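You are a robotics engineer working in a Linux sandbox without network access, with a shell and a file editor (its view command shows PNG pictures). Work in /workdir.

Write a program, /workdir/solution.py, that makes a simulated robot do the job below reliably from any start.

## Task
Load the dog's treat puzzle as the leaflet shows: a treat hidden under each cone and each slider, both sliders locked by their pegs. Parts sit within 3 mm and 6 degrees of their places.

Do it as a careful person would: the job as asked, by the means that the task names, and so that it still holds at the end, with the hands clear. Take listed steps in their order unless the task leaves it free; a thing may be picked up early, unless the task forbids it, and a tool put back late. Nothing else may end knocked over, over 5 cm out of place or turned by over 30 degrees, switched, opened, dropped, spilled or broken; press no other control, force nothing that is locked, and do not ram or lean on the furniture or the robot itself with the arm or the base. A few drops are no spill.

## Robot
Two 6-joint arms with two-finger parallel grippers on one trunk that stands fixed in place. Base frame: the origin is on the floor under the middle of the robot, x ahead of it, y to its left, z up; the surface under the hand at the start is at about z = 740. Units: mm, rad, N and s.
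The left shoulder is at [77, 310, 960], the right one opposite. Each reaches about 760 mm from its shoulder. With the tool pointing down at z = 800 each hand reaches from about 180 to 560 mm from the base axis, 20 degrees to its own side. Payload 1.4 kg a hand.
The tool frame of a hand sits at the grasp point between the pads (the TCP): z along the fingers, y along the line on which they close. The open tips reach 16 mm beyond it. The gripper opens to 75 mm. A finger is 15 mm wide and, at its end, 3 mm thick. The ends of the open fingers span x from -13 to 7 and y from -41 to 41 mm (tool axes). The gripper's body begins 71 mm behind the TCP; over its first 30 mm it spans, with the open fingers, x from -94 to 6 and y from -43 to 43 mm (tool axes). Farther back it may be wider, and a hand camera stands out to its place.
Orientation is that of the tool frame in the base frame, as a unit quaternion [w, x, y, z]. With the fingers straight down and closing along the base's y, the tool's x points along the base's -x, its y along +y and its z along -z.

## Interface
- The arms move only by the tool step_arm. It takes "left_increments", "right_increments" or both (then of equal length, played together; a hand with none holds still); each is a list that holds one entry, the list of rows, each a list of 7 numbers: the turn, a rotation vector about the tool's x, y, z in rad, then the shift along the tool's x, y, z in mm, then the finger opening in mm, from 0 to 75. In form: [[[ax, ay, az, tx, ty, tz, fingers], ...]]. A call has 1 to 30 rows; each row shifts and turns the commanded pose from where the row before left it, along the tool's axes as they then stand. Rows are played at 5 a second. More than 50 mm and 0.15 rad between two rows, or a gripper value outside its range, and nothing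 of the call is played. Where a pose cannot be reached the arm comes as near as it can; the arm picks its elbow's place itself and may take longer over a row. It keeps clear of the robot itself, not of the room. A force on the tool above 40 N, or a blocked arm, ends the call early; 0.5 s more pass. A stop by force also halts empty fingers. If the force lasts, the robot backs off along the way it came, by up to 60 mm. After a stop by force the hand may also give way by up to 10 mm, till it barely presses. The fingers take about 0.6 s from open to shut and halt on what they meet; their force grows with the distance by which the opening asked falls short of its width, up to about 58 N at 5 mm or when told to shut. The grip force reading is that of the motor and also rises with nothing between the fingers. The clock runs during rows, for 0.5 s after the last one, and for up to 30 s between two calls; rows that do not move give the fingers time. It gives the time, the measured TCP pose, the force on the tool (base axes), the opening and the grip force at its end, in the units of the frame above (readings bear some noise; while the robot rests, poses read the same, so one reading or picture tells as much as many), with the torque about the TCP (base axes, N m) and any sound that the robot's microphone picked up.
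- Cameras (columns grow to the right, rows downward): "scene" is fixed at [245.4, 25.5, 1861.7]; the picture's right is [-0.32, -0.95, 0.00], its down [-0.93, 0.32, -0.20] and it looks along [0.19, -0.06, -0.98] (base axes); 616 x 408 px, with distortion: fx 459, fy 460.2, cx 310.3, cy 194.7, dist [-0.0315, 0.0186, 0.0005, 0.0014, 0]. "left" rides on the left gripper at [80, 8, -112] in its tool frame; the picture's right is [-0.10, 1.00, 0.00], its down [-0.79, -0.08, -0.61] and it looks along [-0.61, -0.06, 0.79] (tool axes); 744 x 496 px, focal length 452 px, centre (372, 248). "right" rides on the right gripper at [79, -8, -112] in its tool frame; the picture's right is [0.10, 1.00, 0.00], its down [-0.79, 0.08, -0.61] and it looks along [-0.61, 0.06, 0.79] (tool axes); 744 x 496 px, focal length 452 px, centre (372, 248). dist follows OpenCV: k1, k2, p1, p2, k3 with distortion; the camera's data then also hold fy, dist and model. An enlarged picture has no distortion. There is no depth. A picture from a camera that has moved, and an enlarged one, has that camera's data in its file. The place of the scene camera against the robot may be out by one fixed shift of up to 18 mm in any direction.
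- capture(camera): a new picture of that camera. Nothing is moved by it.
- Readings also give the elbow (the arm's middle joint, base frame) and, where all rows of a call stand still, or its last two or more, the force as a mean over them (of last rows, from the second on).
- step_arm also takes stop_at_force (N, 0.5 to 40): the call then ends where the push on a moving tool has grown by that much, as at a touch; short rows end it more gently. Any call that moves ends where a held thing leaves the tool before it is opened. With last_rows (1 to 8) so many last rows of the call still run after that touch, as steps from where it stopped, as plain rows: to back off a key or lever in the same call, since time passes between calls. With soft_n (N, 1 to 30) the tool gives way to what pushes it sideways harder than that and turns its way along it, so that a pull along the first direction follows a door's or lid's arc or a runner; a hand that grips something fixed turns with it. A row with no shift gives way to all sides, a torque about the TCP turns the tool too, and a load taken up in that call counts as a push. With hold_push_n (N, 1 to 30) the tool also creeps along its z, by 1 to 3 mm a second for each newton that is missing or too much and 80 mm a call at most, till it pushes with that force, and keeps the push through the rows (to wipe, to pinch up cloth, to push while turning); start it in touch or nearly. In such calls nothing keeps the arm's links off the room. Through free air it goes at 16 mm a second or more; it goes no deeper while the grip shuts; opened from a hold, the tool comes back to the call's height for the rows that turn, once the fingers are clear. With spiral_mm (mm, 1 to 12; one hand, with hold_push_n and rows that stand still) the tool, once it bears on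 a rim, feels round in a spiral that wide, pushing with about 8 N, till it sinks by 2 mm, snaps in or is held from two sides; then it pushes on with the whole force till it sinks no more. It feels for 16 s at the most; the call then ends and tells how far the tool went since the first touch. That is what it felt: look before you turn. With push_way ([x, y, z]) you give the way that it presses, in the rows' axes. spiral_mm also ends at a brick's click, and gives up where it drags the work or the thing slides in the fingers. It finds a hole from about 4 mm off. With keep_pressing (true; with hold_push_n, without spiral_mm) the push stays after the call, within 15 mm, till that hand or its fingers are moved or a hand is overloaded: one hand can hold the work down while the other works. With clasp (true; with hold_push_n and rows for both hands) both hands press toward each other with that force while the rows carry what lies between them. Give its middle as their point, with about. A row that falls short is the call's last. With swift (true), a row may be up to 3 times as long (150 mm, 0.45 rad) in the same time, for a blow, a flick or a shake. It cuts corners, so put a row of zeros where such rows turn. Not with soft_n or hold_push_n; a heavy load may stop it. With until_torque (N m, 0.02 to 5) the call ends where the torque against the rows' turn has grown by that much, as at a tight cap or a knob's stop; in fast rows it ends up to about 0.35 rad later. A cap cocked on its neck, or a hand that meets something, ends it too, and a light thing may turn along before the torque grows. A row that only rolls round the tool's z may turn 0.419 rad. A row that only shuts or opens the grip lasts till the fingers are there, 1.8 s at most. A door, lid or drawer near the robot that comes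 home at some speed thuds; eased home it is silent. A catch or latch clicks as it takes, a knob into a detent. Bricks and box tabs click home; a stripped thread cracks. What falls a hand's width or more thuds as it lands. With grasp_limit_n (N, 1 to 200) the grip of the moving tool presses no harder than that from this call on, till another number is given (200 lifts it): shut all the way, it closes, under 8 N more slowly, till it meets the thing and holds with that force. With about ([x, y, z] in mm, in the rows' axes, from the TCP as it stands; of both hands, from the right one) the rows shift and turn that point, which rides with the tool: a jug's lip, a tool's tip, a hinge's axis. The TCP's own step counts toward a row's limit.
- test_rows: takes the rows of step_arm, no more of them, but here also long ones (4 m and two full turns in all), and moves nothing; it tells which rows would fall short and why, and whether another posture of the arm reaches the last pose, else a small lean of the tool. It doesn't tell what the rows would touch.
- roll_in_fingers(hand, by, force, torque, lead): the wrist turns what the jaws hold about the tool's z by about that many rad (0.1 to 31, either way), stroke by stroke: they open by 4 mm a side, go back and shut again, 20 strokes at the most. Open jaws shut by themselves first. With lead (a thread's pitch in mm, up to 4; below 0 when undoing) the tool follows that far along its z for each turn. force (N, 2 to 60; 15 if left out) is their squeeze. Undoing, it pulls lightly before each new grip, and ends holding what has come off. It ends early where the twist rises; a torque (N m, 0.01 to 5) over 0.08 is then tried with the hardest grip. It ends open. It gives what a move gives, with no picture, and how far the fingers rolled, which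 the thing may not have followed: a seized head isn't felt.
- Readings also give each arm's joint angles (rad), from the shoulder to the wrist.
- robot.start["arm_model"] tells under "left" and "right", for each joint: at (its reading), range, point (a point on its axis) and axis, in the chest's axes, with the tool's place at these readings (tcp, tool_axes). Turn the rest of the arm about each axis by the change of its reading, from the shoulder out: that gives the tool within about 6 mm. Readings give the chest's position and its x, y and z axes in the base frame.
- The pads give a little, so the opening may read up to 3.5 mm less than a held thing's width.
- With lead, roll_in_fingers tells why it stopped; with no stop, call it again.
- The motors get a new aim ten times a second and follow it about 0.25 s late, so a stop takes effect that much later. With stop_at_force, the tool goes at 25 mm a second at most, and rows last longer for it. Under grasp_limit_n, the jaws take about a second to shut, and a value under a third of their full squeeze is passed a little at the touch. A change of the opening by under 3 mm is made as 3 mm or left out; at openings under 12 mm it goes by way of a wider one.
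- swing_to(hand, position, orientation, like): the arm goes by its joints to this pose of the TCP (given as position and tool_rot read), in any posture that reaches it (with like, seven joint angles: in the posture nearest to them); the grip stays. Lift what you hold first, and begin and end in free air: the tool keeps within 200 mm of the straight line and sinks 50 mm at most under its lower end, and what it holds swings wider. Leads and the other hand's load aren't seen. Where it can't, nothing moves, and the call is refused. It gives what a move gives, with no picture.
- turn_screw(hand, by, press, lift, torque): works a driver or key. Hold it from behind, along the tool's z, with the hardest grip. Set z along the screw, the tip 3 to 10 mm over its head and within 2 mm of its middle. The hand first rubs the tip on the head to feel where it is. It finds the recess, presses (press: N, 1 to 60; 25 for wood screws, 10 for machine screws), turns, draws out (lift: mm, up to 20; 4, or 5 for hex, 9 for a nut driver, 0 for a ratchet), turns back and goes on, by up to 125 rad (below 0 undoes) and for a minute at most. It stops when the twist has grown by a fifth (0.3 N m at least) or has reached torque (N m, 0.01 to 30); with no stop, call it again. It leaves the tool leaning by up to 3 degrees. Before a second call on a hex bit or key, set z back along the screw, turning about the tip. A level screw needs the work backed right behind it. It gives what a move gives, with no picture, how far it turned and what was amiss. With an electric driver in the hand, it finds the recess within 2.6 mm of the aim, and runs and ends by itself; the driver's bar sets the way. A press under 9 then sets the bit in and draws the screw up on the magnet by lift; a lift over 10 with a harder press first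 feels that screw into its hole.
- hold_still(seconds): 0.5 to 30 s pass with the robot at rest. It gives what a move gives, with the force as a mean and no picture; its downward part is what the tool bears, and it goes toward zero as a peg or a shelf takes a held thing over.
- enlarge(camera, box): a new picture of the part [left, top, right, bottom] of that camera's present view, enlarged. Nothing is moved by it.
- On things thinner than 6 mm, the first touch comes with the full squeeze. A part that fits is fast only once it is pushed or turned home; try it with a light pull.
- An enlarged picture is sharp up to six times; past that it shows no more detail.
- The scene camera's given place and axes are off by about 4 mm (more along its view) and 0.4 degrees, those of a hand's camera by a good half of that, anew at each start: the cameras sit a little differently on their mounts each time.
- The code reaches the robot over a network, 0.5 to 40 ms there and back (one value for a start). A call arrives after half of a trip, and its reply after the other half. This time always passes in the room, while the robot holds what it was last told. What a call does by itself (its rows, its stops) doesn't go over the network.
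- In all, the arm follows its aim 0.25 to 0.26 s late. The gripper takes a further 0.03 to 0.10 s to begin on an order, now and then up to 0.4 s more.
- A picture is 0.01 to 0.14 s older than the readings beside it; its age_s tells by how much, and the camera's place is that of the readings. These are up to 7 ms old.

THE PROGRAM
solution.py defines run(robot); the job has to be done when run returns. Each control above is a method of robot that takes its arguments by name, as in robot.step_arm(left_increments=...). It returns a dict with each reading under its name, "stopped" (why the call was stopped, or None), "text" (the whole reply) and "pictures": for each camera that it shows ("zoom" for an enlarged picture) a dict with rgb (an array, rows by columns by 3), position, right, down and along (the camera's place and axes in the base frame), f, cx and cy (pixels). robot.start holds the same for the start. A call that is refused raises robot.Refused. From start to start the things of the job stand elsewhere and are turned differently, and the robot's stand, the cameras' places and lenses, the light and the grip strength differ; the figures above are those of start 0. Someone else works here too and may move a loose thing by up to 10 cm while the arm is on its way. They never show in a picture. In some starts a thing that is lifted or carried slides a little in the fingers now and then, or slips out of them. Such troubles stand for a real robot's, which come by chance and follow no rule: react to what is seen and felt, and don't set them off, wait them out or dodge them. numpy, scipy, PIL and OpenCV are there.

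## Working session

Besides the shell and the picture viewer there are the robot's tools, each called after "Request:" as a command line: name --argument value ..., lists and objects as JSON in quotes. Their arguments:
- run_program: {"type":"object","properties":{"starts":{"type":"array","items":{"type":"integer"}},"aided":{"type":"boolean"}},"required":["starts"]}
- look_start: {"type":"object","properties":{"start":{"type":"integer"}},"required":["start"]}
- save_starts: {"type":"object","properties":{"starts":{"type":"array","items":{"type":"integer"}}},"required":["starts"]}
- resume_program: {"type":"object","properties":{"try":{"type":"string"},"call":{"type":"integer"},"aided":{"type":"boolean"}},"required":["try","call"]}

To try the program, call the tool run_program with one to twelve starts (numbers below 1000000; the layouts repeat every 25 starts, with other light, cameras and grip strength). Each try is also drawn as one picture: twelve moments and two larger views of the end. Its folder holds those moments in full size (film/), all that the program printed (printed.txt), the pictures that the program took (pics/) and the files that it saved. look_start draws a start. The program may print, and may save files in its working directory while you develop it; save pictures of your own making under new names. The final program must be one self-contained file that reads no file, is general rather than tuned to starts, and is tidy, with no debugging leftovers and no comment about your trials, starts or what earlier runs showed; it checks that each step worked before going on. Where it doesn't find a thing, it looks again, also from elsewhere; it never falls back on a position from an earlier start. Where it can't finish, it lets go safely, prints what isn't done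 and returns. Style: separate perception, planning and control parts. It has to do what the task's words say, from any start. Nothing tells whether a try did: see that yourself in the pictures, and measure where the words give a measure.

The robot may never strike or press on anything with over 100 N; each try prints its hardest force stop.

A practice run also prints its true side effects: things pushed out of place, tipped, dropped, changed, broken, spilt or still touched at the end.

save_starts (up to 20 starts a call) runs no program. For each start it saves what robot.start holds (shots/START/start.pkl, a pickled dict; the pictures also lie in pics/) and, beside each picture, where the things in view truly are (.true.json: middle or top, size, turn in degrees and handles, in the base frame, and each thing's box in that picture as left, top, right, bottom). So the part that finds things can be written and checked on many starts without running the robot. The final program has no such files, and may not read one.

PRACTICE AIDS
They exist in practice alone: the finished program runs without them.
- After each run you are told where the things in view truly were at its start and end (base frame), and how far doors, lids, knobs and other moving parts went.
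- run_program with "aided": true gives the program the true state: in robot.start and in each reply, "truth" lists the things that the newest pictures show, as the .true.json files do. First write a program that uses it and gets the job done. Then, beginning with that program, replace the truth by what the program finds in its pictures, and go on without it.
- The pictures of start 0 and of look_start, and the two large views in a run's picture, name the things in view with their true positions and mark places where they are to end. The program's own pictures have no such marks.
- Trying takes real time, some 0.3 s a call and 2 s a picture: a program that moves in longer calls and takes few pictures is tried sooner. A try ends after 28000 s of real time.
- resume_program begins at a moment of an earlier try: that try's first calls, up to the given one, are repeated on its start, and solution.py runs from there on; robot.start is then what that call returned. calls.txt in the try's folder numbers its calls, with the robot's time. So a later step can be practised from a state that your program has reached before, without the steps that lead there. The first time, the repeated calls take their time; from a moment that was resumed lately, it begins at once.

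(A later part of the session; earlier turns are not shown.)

```bash
cd /workdir/dev; sed -n 1,290p src/40_planning.py
```

```text
# ---------------------------------------------------------------- planning

TILTS = np.radians([*range(-35, 50, 5), *np.arange(50, 66, 1.5)])
AZIMUTHS = np.radians(np.arange(0, 360, 10))
ALL_TILTS = np.radians(np.arange(-85, 141, 5))
GRIP_POINT = np.array([-1.5, 0.0, 7.0])
PINCH_POINT = np.array([3.5, 0.0, 8.0])
EASY_ROOM = np.array([0.5, 0.5, 0.9, 0.6, 0.7, 0.6])
LAST_ROOM = np.array([0.02, 0.02, 0.24, 0.02, 0.02, 0.02])
FOLDED = np.array([0, -0.2, 2.05, 1.1, 0, 0])
RELEASE_SLACK = 10.0
TREAT_SLACK = 3.5
LOOK_BACK = 40.0
DETOUR_COST = 1.2
ELBOW_ROOM = 190.0
FAR_DOUBT = 12.0
AIMED_FIT = 2.2


class World:
    """What stands where: the loose things, and for each filled slot its part's pose on the board.

    `hidden` tells which of the table's `spots` the scene camera cannot see.
    """

    def __init__(self, table):
        self.table, self.platform, self.board, self.leaflet = table, np.eye(4), None, None
        self.loose, self.placed = [], {}
        self.spots = apply(table, grid(range(180, 830, 30), range(-540, 541, 30), [8]))
        self.hidden = np.zeros(len(self.spots), bool)

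    def vacant(self, shape):
        return [slot for slot in SLOTS if slot.shape is shape and slot not in self.placed]

    def missing(self, shape):
        return len(self.vacant(shape)) > sum(thing.shape is shape for thing in self.loose)

    def add(self, things):
        """Takes in those of these things that are not known yet."""
        self.loose += [thing for thing in things if all(length((thing.pose - other.pose)[:2, 3]) > 22
                                                        for other in self.parts() if other.shape is thing.shape)]

    def neighbours(self, thing):
        """The other loose parts near a thing, first those between it and the robot."""
        near = [other for other in self.loose if 0 < length(other.middle - thing.middle) < ELBOW_ROOM]
        return sorted(near, key=lambda other: length(other.middle - thing.middle + (70, 0, 0)))

    def well_under(self, thing):
        """The vacant well into which a loose treat has fallen, or None."""
        middle = apply(inverse(self.board), [thing.middle])[0]
        return next((slot for slot in self.vacant(TREAT) if thing.shape is TREAT
                     and length((middle - slot.home[:3, 3])[:2]) < 9), None)

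    def offset(self, slot):
        return (self.placed[slot] - slot.home)[:2, 3]

    def askew(self, shape):
        return [slot for slot in self.placed if slot.shape is shape and length(self.offset(slot)) > AIMED_FIT]

    def parts(self, without=None):
        """All parts but one loose thing or the part in one slot."""
        return [thing for thing in self.loose if thing is not without] + [
            Thing(slot.shape, self.board @ place) for slot, place in self.placed.items() if slot is not without]

    def mask_surroundings(self, view, margin):
        """Marks in a view the platform, the leaflet, and all that is beside the table."""
        pixels = np.stack(np.meshgrid(*map(np.arange, view.size)), -1)
        view.covered |= ~over_table(self.table, view.at_height(pixels, TABLE + 20))
        for solid, pose in ((PLATFORM, self.platform), (LEAFLET, self.leaflet)):
            if pose is not None:
                view.covered |= grown(view.silhouette(solid.pieces, pose), margin)

    def find_loose(self, view, shapes, margin):
        """The parts of these shapes that show in a view, other than those in their slots."""
        self.mask_surroundings(view, margin)
        view.board = self.board
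        for slot, place in self.placed.items():
            view.covered |= grown(view.silhouette(slot.shape.pieces, self.board @ place), margin)
        return [thing for shape in shapes for thing in find_things(view, shape)]

    def clearance(self, points, without=None, board=True):
        """For each set of points, the least distance from the things on and around the table."""
        solids = [(PLATFORM, self.platform), (RAILING, self.table), (LEAFLET, self.leaflet),
                  (BOARD.block, self.board if board else None)]
        solids += [(thing.shape, thing.pose) for thing in self.parts(without)]
        distance = np.full(points.shape[:-1], 60.0)
        for solid, pose in solids:
            if pose is not None:
                corners = apply(pose, np.vstack(solid.pieces))
                near = np.all((points > corners.min(0) - 60) & (points < corners.max(0) + 60), -1)
                distance[near] = np.minimum(distance[near], solid.distance(apply(inverse(pose), points[near])))
        return distance.min(-1)

    def bare(self, spots):
        return over_table(self.table, spots, 40) & (self.clearance(spots[:, None]) > 45) & (spots[:, 0] < 640)


@dataclass
class Transfer:
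    """One pick and place; the part goes into the slot, or with no slot onto the table at the spot.

    A part that is `drawn` is only pinched, and goes there in a straight line just over the table.
    """
    cost: float
    hand: str
    thing: Thing
    grip: np.ndarray
    width: float
    slot: Slot = None
    spot: np.ndarray = None
    drawn: bool = False


def cheapest(transfers):
    return min((way for way in transfers if np.isfinite(way.cost)), key=lambda way: way.cost, default=None)


def cheapest_grip(thing, grips, width, hand, costs, **target):
    index = np.unravel_index(costs.argmin(), costs.shape)
    return Transfer(costs[index], hand, thing, grips[index], width, **target)


def look_pose(tools):
    """From where the hand looks at a part before it moves in to grip it."""
    return raised(tools @ moved(0, 0, -LOOK_BACK), 12)


def pick_opening(thing, width):
    return min(width + (9 if thing.on_board else 20), WIDE_OPEN)


def grips_at(tip_height, tilts=TILTS):
    """Tool poses in a part's frame, by tilt and azimuth."""
    tilt = tilts[:, None]
    height = tip_height + 9 * np.cos(tilt) + np.where(tilt > 0, 7, -5) * np.sin(tilt)
    return moved(0, 0, height) @ pointing(AZIMUTHS, tilt) @ moved(*-GRIP_POINT)


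def all_grips(shape, width, tip_height):
    """Grips from any side; those in which the pads would not meet the part at this width are not numbers."""
    grips = grips_at(tip_height, ALL_TILTS)
    clear = shape.distance(apply(grips, finger_points(width + 1, range(0, 72, 4)))).min(-1) > 0
    meets = shape.distance(apply(grips, grid((-8, -4, 0, 4), [width / 2 - 1], (4, 8, 12)))).min(-1) < 0
    square = (shape is not SLIDER or width == shape.width) | (np.abs(np.sin(2 * AZIMUTHS)) < 0.1)
    return np.where((clear & meets & square)[..., None, None], grips, np.nan)


def spins(shape):
    """The turns about its own axis that leave a part looking the same."""
    return np.array([0, np.pi]) if shape is SLIDER else AZIMUTHS


def over_spins(shape, costs):
    """For each grip, the least cost over the turns that leave the part looking the same."""
    steps = np.rint(spins(shape) / AZIMUTHS[1]).astype(int)
    return np.min([np.roll(costs, step, -1) for step in steps], 0)


def finger_lift(tools, opening, gap=0.0):
    """How far above these poses, given in the board's frame, the fingers have to stay to leave this gap."""
    points = apply(tools, finger_points(opening, (0, 2, 4, 6, 8, 10, 12, 15, 19, 25, 35)))
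    return np.maximum((BOARD.surface(points, 1.2) + gap - points[..., 2]).max(-1), 0)


def drop_height(tools):
    """From how high over its place a treat has to be let go, given the tool poses that would put it there."""
    return finger_lift(tools, TREAT.width + TREAT_SLACK, 1.5)


def varied(tools, merit, count):
    """Poses of high merit that differ from each other, the best first."""
    chosen = []
    for _ in range(count):
        chosen.append(tools[merit.argmax()])
        apart = length(tools[:, :3, 3] - chosen[-1][:3, 3]) / 90, length(tools[:, :3, 1] - chosen[-1][:3, 1]) / 0.6
        merit = merit * (1 - 0.7 * np.exp(-np.hypot(*apart) ** 2))
    return chosen


class Planner:
    """Chooses parts, hands, grips and paths, and shuns the hands and tool poses listed in `mishaps`."""
    LEAST_ROOM, LEAST_DIP, MOST_ROLL = np.array([0.1, 0.1, 0.42, 0.14, 0.12, 0.06]), 0.3, 0.5

    def __init__(self, world, calibration):
        self.world, self.calibration = world, calibration
        self.mishaps = []

    def strain(self, hand, tools):
        """Grows as the joints near their limits or the elbow straightens; infinite beyond reach."""
        room = self.calibration.room(hand, self.calibration.read_joints(hand, tools))
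        cost = 4 * np.sum(np.maximum(1 - room / EASY_ROOM, 0) ** 2, -1)
        return np.where(np.all(room > self.LEAST_ROOM, -1), cost, np.inf)

    def effort(self, hand, tools, opening, without=None, at_board=False):
        """The cost of working at these tool poses: joint strain, tilt, and nearness to other things."""
        cost = self.strain(hand, tools) + 0.3 * self.strain(hand, raised(tools, 35))
        usable = np.isfinite(cost) & (tools[..., 2, 2] < -self.LEAST_DIP) & (np.abs(tools[..., 2, 1]) < self.MOST_ROLL)
        cost[~usable], tools = np.inf, tools[usable]
        body, tips = apply(tools, body_points(hand, opening)), apply(tools, tip_points(opening))
        room = np.min([self.world.clearance(body, without), body[..., 2].min(-1) - TABLE,
                       self.world.clearance(tips, without, board=not at_board)], 0)
        cost[usable] += np.where((room > 3) & (tips[..., 2].min(-1) > TABLE + 1.5),
                                 2 * np.maximum(1 - room / 20, 0) ** 2, np.inf)
        cost[usable] += 0.6 * (tool_tilt(tools) - 0.25) ** 2 + 8 * tools[:, 2, 1] ** 2
        for other, pose in self.mishaps:
            alike = (other == hand) * np.exp((np.sum(tools[:, :3, :3] * pose[:3, :3], (1, 2)) - 3) / 0.3)
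            cost[usable] += (0.1 + 0.6 * alike) * np.exp(-(length(tools[:, :2, 3] - pose[:2, 3]) / 70) ** 2)
        return cost

    def blindness(self, tools, point, without, board):
        """The cost of other things standing between the hand's camera and a point."""
        rays = ((tools @ CAMERA)[..., None, :3, 3] - point) * np.linspace(0.2, 1, 10)[:, None]
        return 3 * np.clip(1 - self.world.clearance(point + rays, without, board) / 20, 0, 1.5) ** 2

    def pick_costs(self, hand, thing, grips, width):
        tools, opening = thing.pose @ grips, pick_opening(thing, width)
        cost = np.maximum(self.effort(hand, tools, opening, thing, thing.on_board),
                          self.effort(hand, look_pose(tools), opening, thing) - 1)
        usable = np.isfinite(cost)
        cost[usable] += np.maximum(*(self.blindness(poses, apply(thing.pose, [8 * UP])[0], thing, not thing.on_board)
                                     for poses in (look_pose(tools[usable]), tools[usable])))
        if thing.on_board:
            cost[usable] += np.where(finger_lift(inverse(self.world.board) @ tools[usable], opening) > 0, np.inf, 0)
        return cost

    def slot_costs(self, hand, slot, grips):
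        """The cost of putting a part into a slot with these grips; a flat view of the board counts against them."""
        board, opening = self.world.board, slot.shape.width + RELEASE_SLACK
        flat_view = 12 * np.maximum(tool_tilt(grips) - 0.52, 0) ** 2
        if slot.shape is TREAT:
            lift = drop_height(slot.home @ grips)
            tools = board @ raised(slot.home @ grips, lift)
            return flat_view + 0.25 * np.maximum(lift - 9.6, 0) + self.effort(hand, tools, opening, None, True)
        places = (slot.entry, slot.home) if slot.shape is SLIDER else (slot.home,)
        cost = np.max([self.effort(hand, board @ place @ grips, opening, None, True) for place in places], 0)
        rim = apply(board, [(*slot.entry[:2, 3], slot.rim)])[0]
        return (cost + flat_view + 0.3 * self.blindness(board @ slot.entry @ grips, rim, None, False)
                + np.where(finger_lift(slot.home @ grips, opening) > 0, np.inf, 0))

    def free_spots(self, count, without=None):
        """Places on the table with room around them, the best first."""
        spots = grid(np.arange(270, 520, 30), np.arange(-330, 200, 30), [TABLE + 5])
        room = np.minimum(self.world.clearance(spots[:, None] + circle(45, 0, 8), without), 45)
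        reach = np.max([length(spots[:, :2] - shoulder(hand)[:2]) for hand in SIDE], 0)
        merit, chosen = np.where(room > 8, room - np.maximum(reach - 420, 0) / 4, -np.inf), []
        while len(chosen) < count and np.isfinite(merit.max()):
            chosen.append(spots[merit.argmax()])
            merit[length(spots - chosen[-1]) < 80] = -np.inf
        return [on_table(x, y, 0) for x, y, _ in chosen]

    def next_transfer(self, shape):
        """The first move of the cheapest way to bring loose parts of this shape into their slots."""
        loose = [thing for thing in self.world.loose if thing.shape is shape]
        slots, grips, spots = self.world.vacant(shape), grips_at(shape.tip_height), self.free_spots(3)
        picks = {thing: {hand: self.pick_costs(hand, thing, grips, shape.width) for hand in SIDE}
                 for thing in loose if thing.upright and not thing.on_board}
        things = [thing for thing in picks if np.isfinite(list(picks[thing].values())).any()]
        if not things:
            return self.last_resort(shape, loose)
        ends = {(hand, slot): over_spins(shape, self.slot_costs(hand, slot, grips)) for hand in SIDE for slot in slots}
        stops = [{hand: self.pick_costs(hand, Thing(shape, spot), grips, shape.width) for hand in SIDE}
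                 for spot in spots]
        options = {}
        for thing, slot in itertools.product(things, slots):
            transfer = partial(cheapest_grip, thing, grips, shape.width)
            ways = [transfer(hand, picks[thing][hand] + ends[hand, slot], slot=slot) for hand in SIDE]
            for (spot, stop), step in itertools.product(zip(spots, stops), range(18 if shape is SLIDER else 1)):
                stop = {hand: np.roll(costs, -step, -1) for hand, costs in stop.items()}
                onward = DETOUR_COST + min((stop[hand] + ends[hand, slot]).min() for hand in SIDE)
                ways += [transfer(hand, picks[thing][hand] + over_spins(shape, stop[hand]) + onward,
                                  spot=spot @ turned(Z, AZIMUTHS[step])) for hand in SIDE]
            options[thing, slot] = min(ways, key=lambda way: way.cost)
        costs = np.array([[min(options[thing, slot].cost, 100) for slot in slots] for thing in things])
        best = cheapest(options[things[i], slots[j]] for i, j in zip(*linear_sum_assignment(costs)))
        if best is None:
            raise Setback(f"the place of a {shape.name} is out of reach")
        return best

    def last_resort(self, shape, things):
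        """For parts that no usual grip gets at: a transfer that retrieves one, draws it in or moves a neighbour."""
        transfers = (self.retrieval(thing, self.free_spots(3, thing))
                     or FarPlanner(self.world, self.calibration).drawing_in(thing) for thing in things)
        clearings = (self.retrieval(other, [spot for spot in self.free_spots(8)
                                            if length(spot[:3, 3] - thing.middle) > ELBOW_ROOM][:3])
                     for thing in things for other in self.world.neighbours(thing))
        transfer = next(filter(None, itertools.chain(transfers, clearings)), None)
        if transfer is None:
            raise Setback(f"no {shape.name} is within reach" if things else f"no loose {shape.name} is to be seen")
        return transfer
```

```bash
cd /workdir/dev; sed -n 290,545p src/40_planning.py
```

```text
    def retrieval(self, thing, spots):
        """A transfer that stands a fallen or outlying part up at one of these spots, or else lays it there; or None.

        If no square grip will do, the fingers close askew and so turn the part between them.
        """
        for skews in ((0,), (-0.2, 0.2), (-0.4, 0.4)):
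            best = cheapest(way for skew, hold in itertools.product(skews, thing.shape.holds)
                            for way in self._retrievals(thing, spots, skew, *hold))
            if best:
                return best
        return self.tipping(thing, spots) if thing.shape is TREAT else None

    def tipping(self, thing, spots):
        """A transfer that takes a treat that stands on edge by its faces and lets it fall flat at a spot; or None."""
        turn, flip, short = grid(AZIMUTHS, (-np.pi / 2, np.pi / 2), (3, 5, 7)).T
        grips = TREAT.middle @ turned(Z, turn) @ turned(X, flip) @ moved(0, 0, -TIP - short)
        return cheapest(cheapest_grip(thing, grips, TREAT.height, hand,
                                      self.pick_costs(hand, thing, grips, TREAT.height) + short / 5, spot=spot)
                        for hand in SIDE for spot in spots[:1])

    def _retrievals(self, thing, spots, skew, width, tip_height):
        shape, grips = thing.shape, all_grips(thing.shape, width, tip_height)
        skewed = grips @ turned(Z, skew) @ moved(0, 0, -11 * abs(skew))
        room = shape.distance(apply(skewed, finger_points(pick_opening(thing, width), range(0, 72, 4)))).min(-1)
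        picks = {hand: self.pick_costs(hand, thing, skewed, width) + np.where(room > 1, width != shape.width, np.inf)
                 for hand in SIDE}
        if not np.isfinite(list(picks.values())).any():
            return
        transfer, leans = partial(cheapest_grip, thing, skewed, width), np.abs(ALL_TILTS[:, None] - ALL_TILTS)
        for spot in spots:
            uprights = {hand: self.effort(hand, spot @ grips, width + RELEASE_SLACK, thing) for hand in SIDE}
            stand = {hand: np.min(costs.min(1) + np.where(leans < shape.safe_lean, 4 * leans ** 2, np.inf), 1)[:, None]
                     for hand, costs in uprights.items()}
            yield from (transfer(hand, picks[hand] + stand[hand], spot=spot) for hand in SIDE)
            for lying in [] if thing.upright else spot @ shape.toppled(shape.fallen, 8):
                there = {hand: self.pick_costs(hand, Thing(shape, lying), grips, width) for hand in SIDE}
                onward = 2 * DETOUR_COST + min((there[hand] + stand[hand]).min() for hand in SIDE)
                for hand in SIDE:
                    yield transfer(hand, picks[hand] + over_spins(shape, there[hand]) + onward, spot=lying)

    def landing(self, hand, held, opening, spot):
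        """The cost and the tool pose of letting a held part go so that it comes to rest at the spot."""
        shape, upright = held.shape, lean(spot) < 0.1
        turns = AZIMUTHS if upright else spins(shape)
        leans = np.array([-1.08, 1.08]) if by_faces(held.pose) else np.linspace(-1, 1, 11) * shape.safe_lean * upright
        tools = (spot @ turned(Z, turns) @ inverse(held.pose))[:, None] @ turned(X if by_faces(held.pose) else Y, leans)
        tools = shape.grounded(tools @ held.pose, TABLE) @ inverse(held.pose)
        costs = self.effort(hand, tools, opening) + 4 * leans ** 2
        costs += (shape is SLIDER) * 3 * np.abs(np.sin(turns))[:, None]
        return costs.min(), tools[np.unravel_index(costs.argmin(), costs.shape)]

    def doubtful(self, thing):
        """Whether a thing needs a close look before it is reached for."""
        troubled = any(length(pose[:2, 3] - thing.middle[:2]) < 70 for _, pose in self.mishaps)
        return not thing.upright or thing.on_board or troubled

    def stroking(self, slot):
        """A hand, and its pose about the point of touch, for stroking a treat across its well, best not forwards."""
        touches = pointing(AZIMUTHS, np.radians([[17], [24], [31], [38], [45]])) @ moved(-5.5, 0, -TIP)
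        tools, astray = moved(*slot.home[:3, 3] + TREAT.height * UP) @ touches, unit(self.world.offset(slot))
        lift = np.maximum(*(finger_lift(moved(*astray * mm, 0) @ tools, 0, 1.2) for mm in (9, -4)))
        forwards = np.maximum(0.2 - unit(touches[..., :2, 2]) @ astray, 0)
        efforts = np.array([self.effort(hand, self.world.board @ tools, 0, slot, True) for hand in SIDE])
        return self._best_hand(efforts + 0.4 * lift + 1.2 * forwards ** 2, touches, slot)

    def sliding(self, slot):
        """A hand and a grip for sliding home a slider that is already in its channel."""
        grips, places = grips_at(SLIDER.tip_height), (self.world.placed[slot], slot.home)
        tools = [self.world.board @ moved(*place[:3, 3]) @ grips for place in places]
        costs = np.max([[self.effort(hand, tool, SLIDER.width + 14, slot, True) for hand in SIDE] for tool in tools], 0)
        return self._best_hand(costs, grips, slot)

    @staticmethod
    def _best_hand(costs, tools, slot):
        hand, *index = np.unravel_index(costs.argmin(), costs.shape)
        if not np.isfinite(costs.min()):
            raise Setback(f"the {slot.name} is out of reach")
        return list(SIDE)[hand], tools[tuple(index)]

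    def best_spin(self, costs, shape):
        if not np.isfinite(costs.min()):
            raise Setback(f"the {shape.name} cannot be put there as it is held")
        return turned(Z, spins(shape)[costs.argmin()])

    def folded(self, hand, swings):
        """Tool poses with the arm drawn in and the hand well above the table, swung so far to the arm's own side."""
        return self.calibration.true_pose(hand, FOLDED + np.outer(SIDE[hand] * np.radians(swings), np.eye(6)[0]))

    def route(self, hand, start, goals, points):
        """Joint readings on a clear way to the first goal that has one, if need be with the arm drawn in."""
        for goal in goals:
            path = self.arch(hand, start, goal, points)
            if path is not None:
                return path
        hubs = self.folded(hand, range(-45, 76, 15))
        for goal in goals[:3]:
            for hub in hubs[np.argsort(sum(length((hubs - end)[:, :2, 3]) for end in (start, goal)))]:
                legs = self.arch(hand, start, hub, points), self.arch(hand, hub, goal, points)
                if all(leg is not None for leg in legs):
                    return np.vstack(legs)
        raise Setback(f"there is no clear way for the {hand} hand")

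    def arch(self, hand, start, goal, points):
        """Joint readings from one tool pose up, across and down to another, clear of everything; or None."""
        to_joints = partial(self.calibration.read_joints, hand)
        ends = np.minimum(self.calibration.room(hand, to_joints(np.array([start, goal]))).min(0), EASY_ROOM)
        widest, path = -np.inf, None
        for lift, swing in itertools.product((0, 20, 40, 65, 95, 130), (False, True)):
            height = min(start[2, 3], goal[2, 3]) + lift
            tops = [raised(pose, max(height - pose[2, 3], 0)) for pose in (start, goal)]
            across = np.linspace(*to_joints(np.array(tops)), 30) if swing else to_joints(straight(*tops, 30))
            room = self.calibration.room(hand, across)
            poses = self.calibration.true_pose(hand, across)
            reach = length(poses[:, :2, 3] - shoulder(hand)[:2])
            if (np.all(room > np.minimum(EASY_ROOM / 2, ends) - 0.1 * np.maximum(ends, 0.1))
                    and reach.min() > min(reach[0], reach[-1], 260) - 15):
                gaps = self.world.clearance(apply(poses, points))
                if gaps.min() > max(widest + 2, min(4, *gaps[[0, -1]] - 1) if lift > 60 else 4):
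                    widest = gaps.min()
                    path = np.vstack([to_joints(straight(start, tops[0])), across, to_joints(straight(tops[1], goal))])
                if widest > 18:
                    break
        return path

    def onward(self, hand, held, opening):
        """The best slot, or else spot on the table, for a part in the fingers that comes free at this opening."""
        shape, grips = held.shape, turned(Z, spins(held.shape)) @ inverse(held.pose)
        slots = self.world.vacant(shape) if opening < shape.width + RELEASE_SLACK + 5 else []
        transfer = partial(Transfer, hand=hand, thing=held, grip=None, width=None)
        ways = [transfer(self.slot_costs(hand, slot, grips).min(), slot=slot) for slot in slots]
        ways += [transfer(DETOUR_COST + 1 + self.landing(hand, held, opening, spot)[0], spot=spot)
                 for spot in self.free_spots(8)]
        best = cheapest(ways)
        if best is None:
            raise Setback(f"the {shape.name} cannot be put anywhere as it is held")
        return best

    def out_of_the_way(self, hand, tools, eye):
        """Those of these tool poses that are safe, first the ones in which the arm hides least from the eye."""
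        _, elbow, wrist, _ = link_poses(hand, self.calibration.true_joints(hand, tools))
        body = apply(tools, body_points(hand, WIDE_OPEN))
        forearm = np.linspace(elbow[:, :3, 3], wrist[:, :3, 3], 12, axis=1)
        points = np.concatenate([forearm, body[:, ::3]], 1)
        shadows = eye + (points - eye) * ((TABLE - eye[2]) / (points[..., 2:] - eye[2]))
        hiding = 1.0 * over_table(self.world.table, shadows, 30)
        if self.world.board is not None:
            hiding += 3 * (length(shadows - self.world.board[:3, 3]) < 230)
        costs = hiding.mean(1) + 0.1 * self.strain(hand, tools) + np.where(self.world.clearance(body) > 30, 0, np.inf)
        return tools[np.argsort(costs)][:np.isfinite(costs).sum()]

    def parking_poses(self, hand, eye):
        return self.out_of_the_way(hand, self.folded(hand, range(0, 91, 15)), eye)

    def waiting_poses(self, hand, tool, eye):
        """Poses low over bare table, for a hand that holds a part and keeps it leaning as it does."""
        x, y, yaw = grid(range(280, 470, 60), SIDE[hand] * np.arange(140, 500, 60), AZIMUTHS[::3]).T
        tools = moved(x, y, TABLE + 95) @ turned(Z, yaw) @ moved(*-tool[:3, 3]) @ tool
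        below = np.column_stack([x, y, np.full(len(x), TABLE)])
        usable = over_table(self.world.table, below, 110) & (self.world.clearance(below[:, None]) > 35)
        return self.out_of_the_way(hand, tools[usable], eye)

    def lookouts(self, hand):
        """Tool poses well above the table that the hand reaches easily, and where its camera then is."""
        swing, reach, height, yaw, tilt = grid(np.arange(-1.2, 1.3, 0.24), range(260, 560, 58), (125, 160),
                                               (-0.5, 0, 0.5), np.arange(0, 1.1, 0.25)).T
        tools = moved(*shoulder(hand)[:2], TABLE) @ turned(Z, swing) @ moved(reach, 0, height) @ pointing(yaw, tilt)
        tools = tools[(tools[:, 0, 3] > 280) & (np.abs(tools[:, 1, 3] + 90) < 430)]
        tools = tools[(self.effort(hand, tools, WIDE_OPEN) < 1.0) & (self.strain(hand, tools) < 0.3)]
        return tools, (tools @ CAMERA)[:, :3, 3]

    def plain_views(self, hand):
        """Tool poses in which the hand's camera sees the open fingertips against the bare table."""
        tools, eyes = self.lookouts(hand)
        rays = apply(tools, grid((-2, 13), (-46, -30, 30, 46), [TIP])) - eyes[:, None]
        behind = np.hstack([eyes[:, None] + rays * (TABLE + z - eyes[:, None, 2:]) / rays[..., 2:] for z in (5, 30)])
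        merit = np.minimum(self.world.clearance(behind), 40) * over_table(self.world.table, behind, 90).all(1)
        return varied(tools, merit * (1 - self.effort(hand, tools, WIDE_OPEN) / 4), 4)

    def board_views(self, hand, board):
        """Tool poses from which the hand's camera sees much of a board at this pose."""
        tools, eyes = self.lookouts(hand)
        share = in_sight(apply(inverse(tools), apply(board, BOARD.points[::8]))).mean(1)
        rays = eyes - apply(board, [BOARD.TOP * UP])
        return varied(tools, share * unit(rays)[:, 2] / np.maximum(length(rays), 300), 6)

    def close_look(self, thing):
        """A hand and a tool pose from which its camera has a near, steep and free view of a thing."""
        options = []
        for hand in SIDE:
            tools, eyes = self.lookouts(hand)
            shown = in_sight(apply(inverse(tools), thing.middle + circle(45, 0, 8))).mean(1)
            hindered = self.blindness(tools, thing.middle, thing, not thing.on_board)
            hindered += self.effort(hand, tools, WIDE_OPEN)
            merit = shown ** 3 * unit(eyes - thing.middle)[:, 2] / length(eyes - thing.middle) / (1 + hindered)
            options.append((merit.max(), hand, tools[merit.argmax()]))
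        return max(options, key=lambda option: option[0])[1:]

    def search_views(self, count):
        """Hands and tool poses that look over the table between them, first where the scene camera cannot."""
        options, seen, spots = [], [], self.world.spots
        for hand in SIDE:
            tools, eyes = self.lookouts(hand)
            options += [(hand, tool) for tool in tools]
            seen.append(in_sight(apply(inverse(tools), spots)) & (unit(eyes[:, None] - spots)[..., 2] > 0.6))
        seen = np.vstack(seen)
        worth = np.where(self.world.hidden, 5.0, 1.0) * (self.world.clearance(spots[:, None]) > 5)
        for _ in range(count):
            best = np.argmax(seen @ worth)
            worth[seen[best]] /= 8
            yield options[best]



class FarPlanner(Planner):
    """Plans beyond the usual reach, with the hand nearly level and rolled so that its camera clears the table."""
    LEAST_ROOM, LEAST_DIP, MOST_ROLL = LAST_ROOM, 0.1, 0.8

    @staticmethod
    def pinches(hand, shape):
        """Slantwise grips on a part's top, as flat as they can be with a finger's width left under the camera."""
        turn, tilt, roll = grid(AZIMUTHS, np.radians(np.arange(55, 84)), (-np.pi / 4, np.pi / 4)).T
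        grips = moved(0, 0, shape.height - 11) @ pointing(turn, tilt) @ turned(Z, roll) @ moved(*-PINCH_POINT)
        gaps = apply(grips, body_points(hand, shape.width))[..., 2].min(-1)
        return grips[(gaps > 10) & (gaps < 13)]

    def drawing_in(self, thing):
        """A transfer that pinches a standing part and draws it to a nearer spot; or None.

        The part is given the benefit of FAR_DOUBT, since only the hand's camera will tell how far out it stands.
        """
        if thing.on_board or not thing.upright:
            return None
        hand = "left" if thing.middle[1] > 0 else "right"
        inward = unit((shoulder(hand) - thing.middle) * (1, 1, 0)) @ thing.pose[:3, :3]
        grips = self.pinches(hand, thing.shape)
        picks = self.pick_costs(hand, thing, moved(*FAR_DOUBT * inward) @ grips, thing.shape.width)
        usable = np.isfinite(picks)
        return cheapest(self._drawings(hand, thing, inward, grips[usable], picks[usable])) if usable.any() else None

    def _drawings(self, hand, thing, inward, grips, picks):
        shape, opening = thing.shape, pick_opening(thing, thing.shape.width)
        for turn, distance in grid(np.linspace(-0.6, 0.6, 5), (50, 80, 110)):
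            shifts = np.outer(np.linspace(1.5 * FAR_DOUBT, distance, 8), apply(turned(Z, turn), [inward]))
            places = thing.pose @ moved(*shifts.T)
            if self.world.clearance(apply(places, shape.corners), thing).min() > 0:
                tools = places[:, None] @ grips
                way = self.effort(hand, np.concatenate([tools, look_pose(tools[-1:])]), opening, thing)
                later = self.pick_costs(hand, Thing(shape, places[-1]), grips_at(shape.tip_height), shape.width)
                costs = picks + way.max(0) + min(later.min(), 10)
                yield cheapest_grip(thing, grips, shape.width, hand, costs, spot=places[-1], drawn=True)
```

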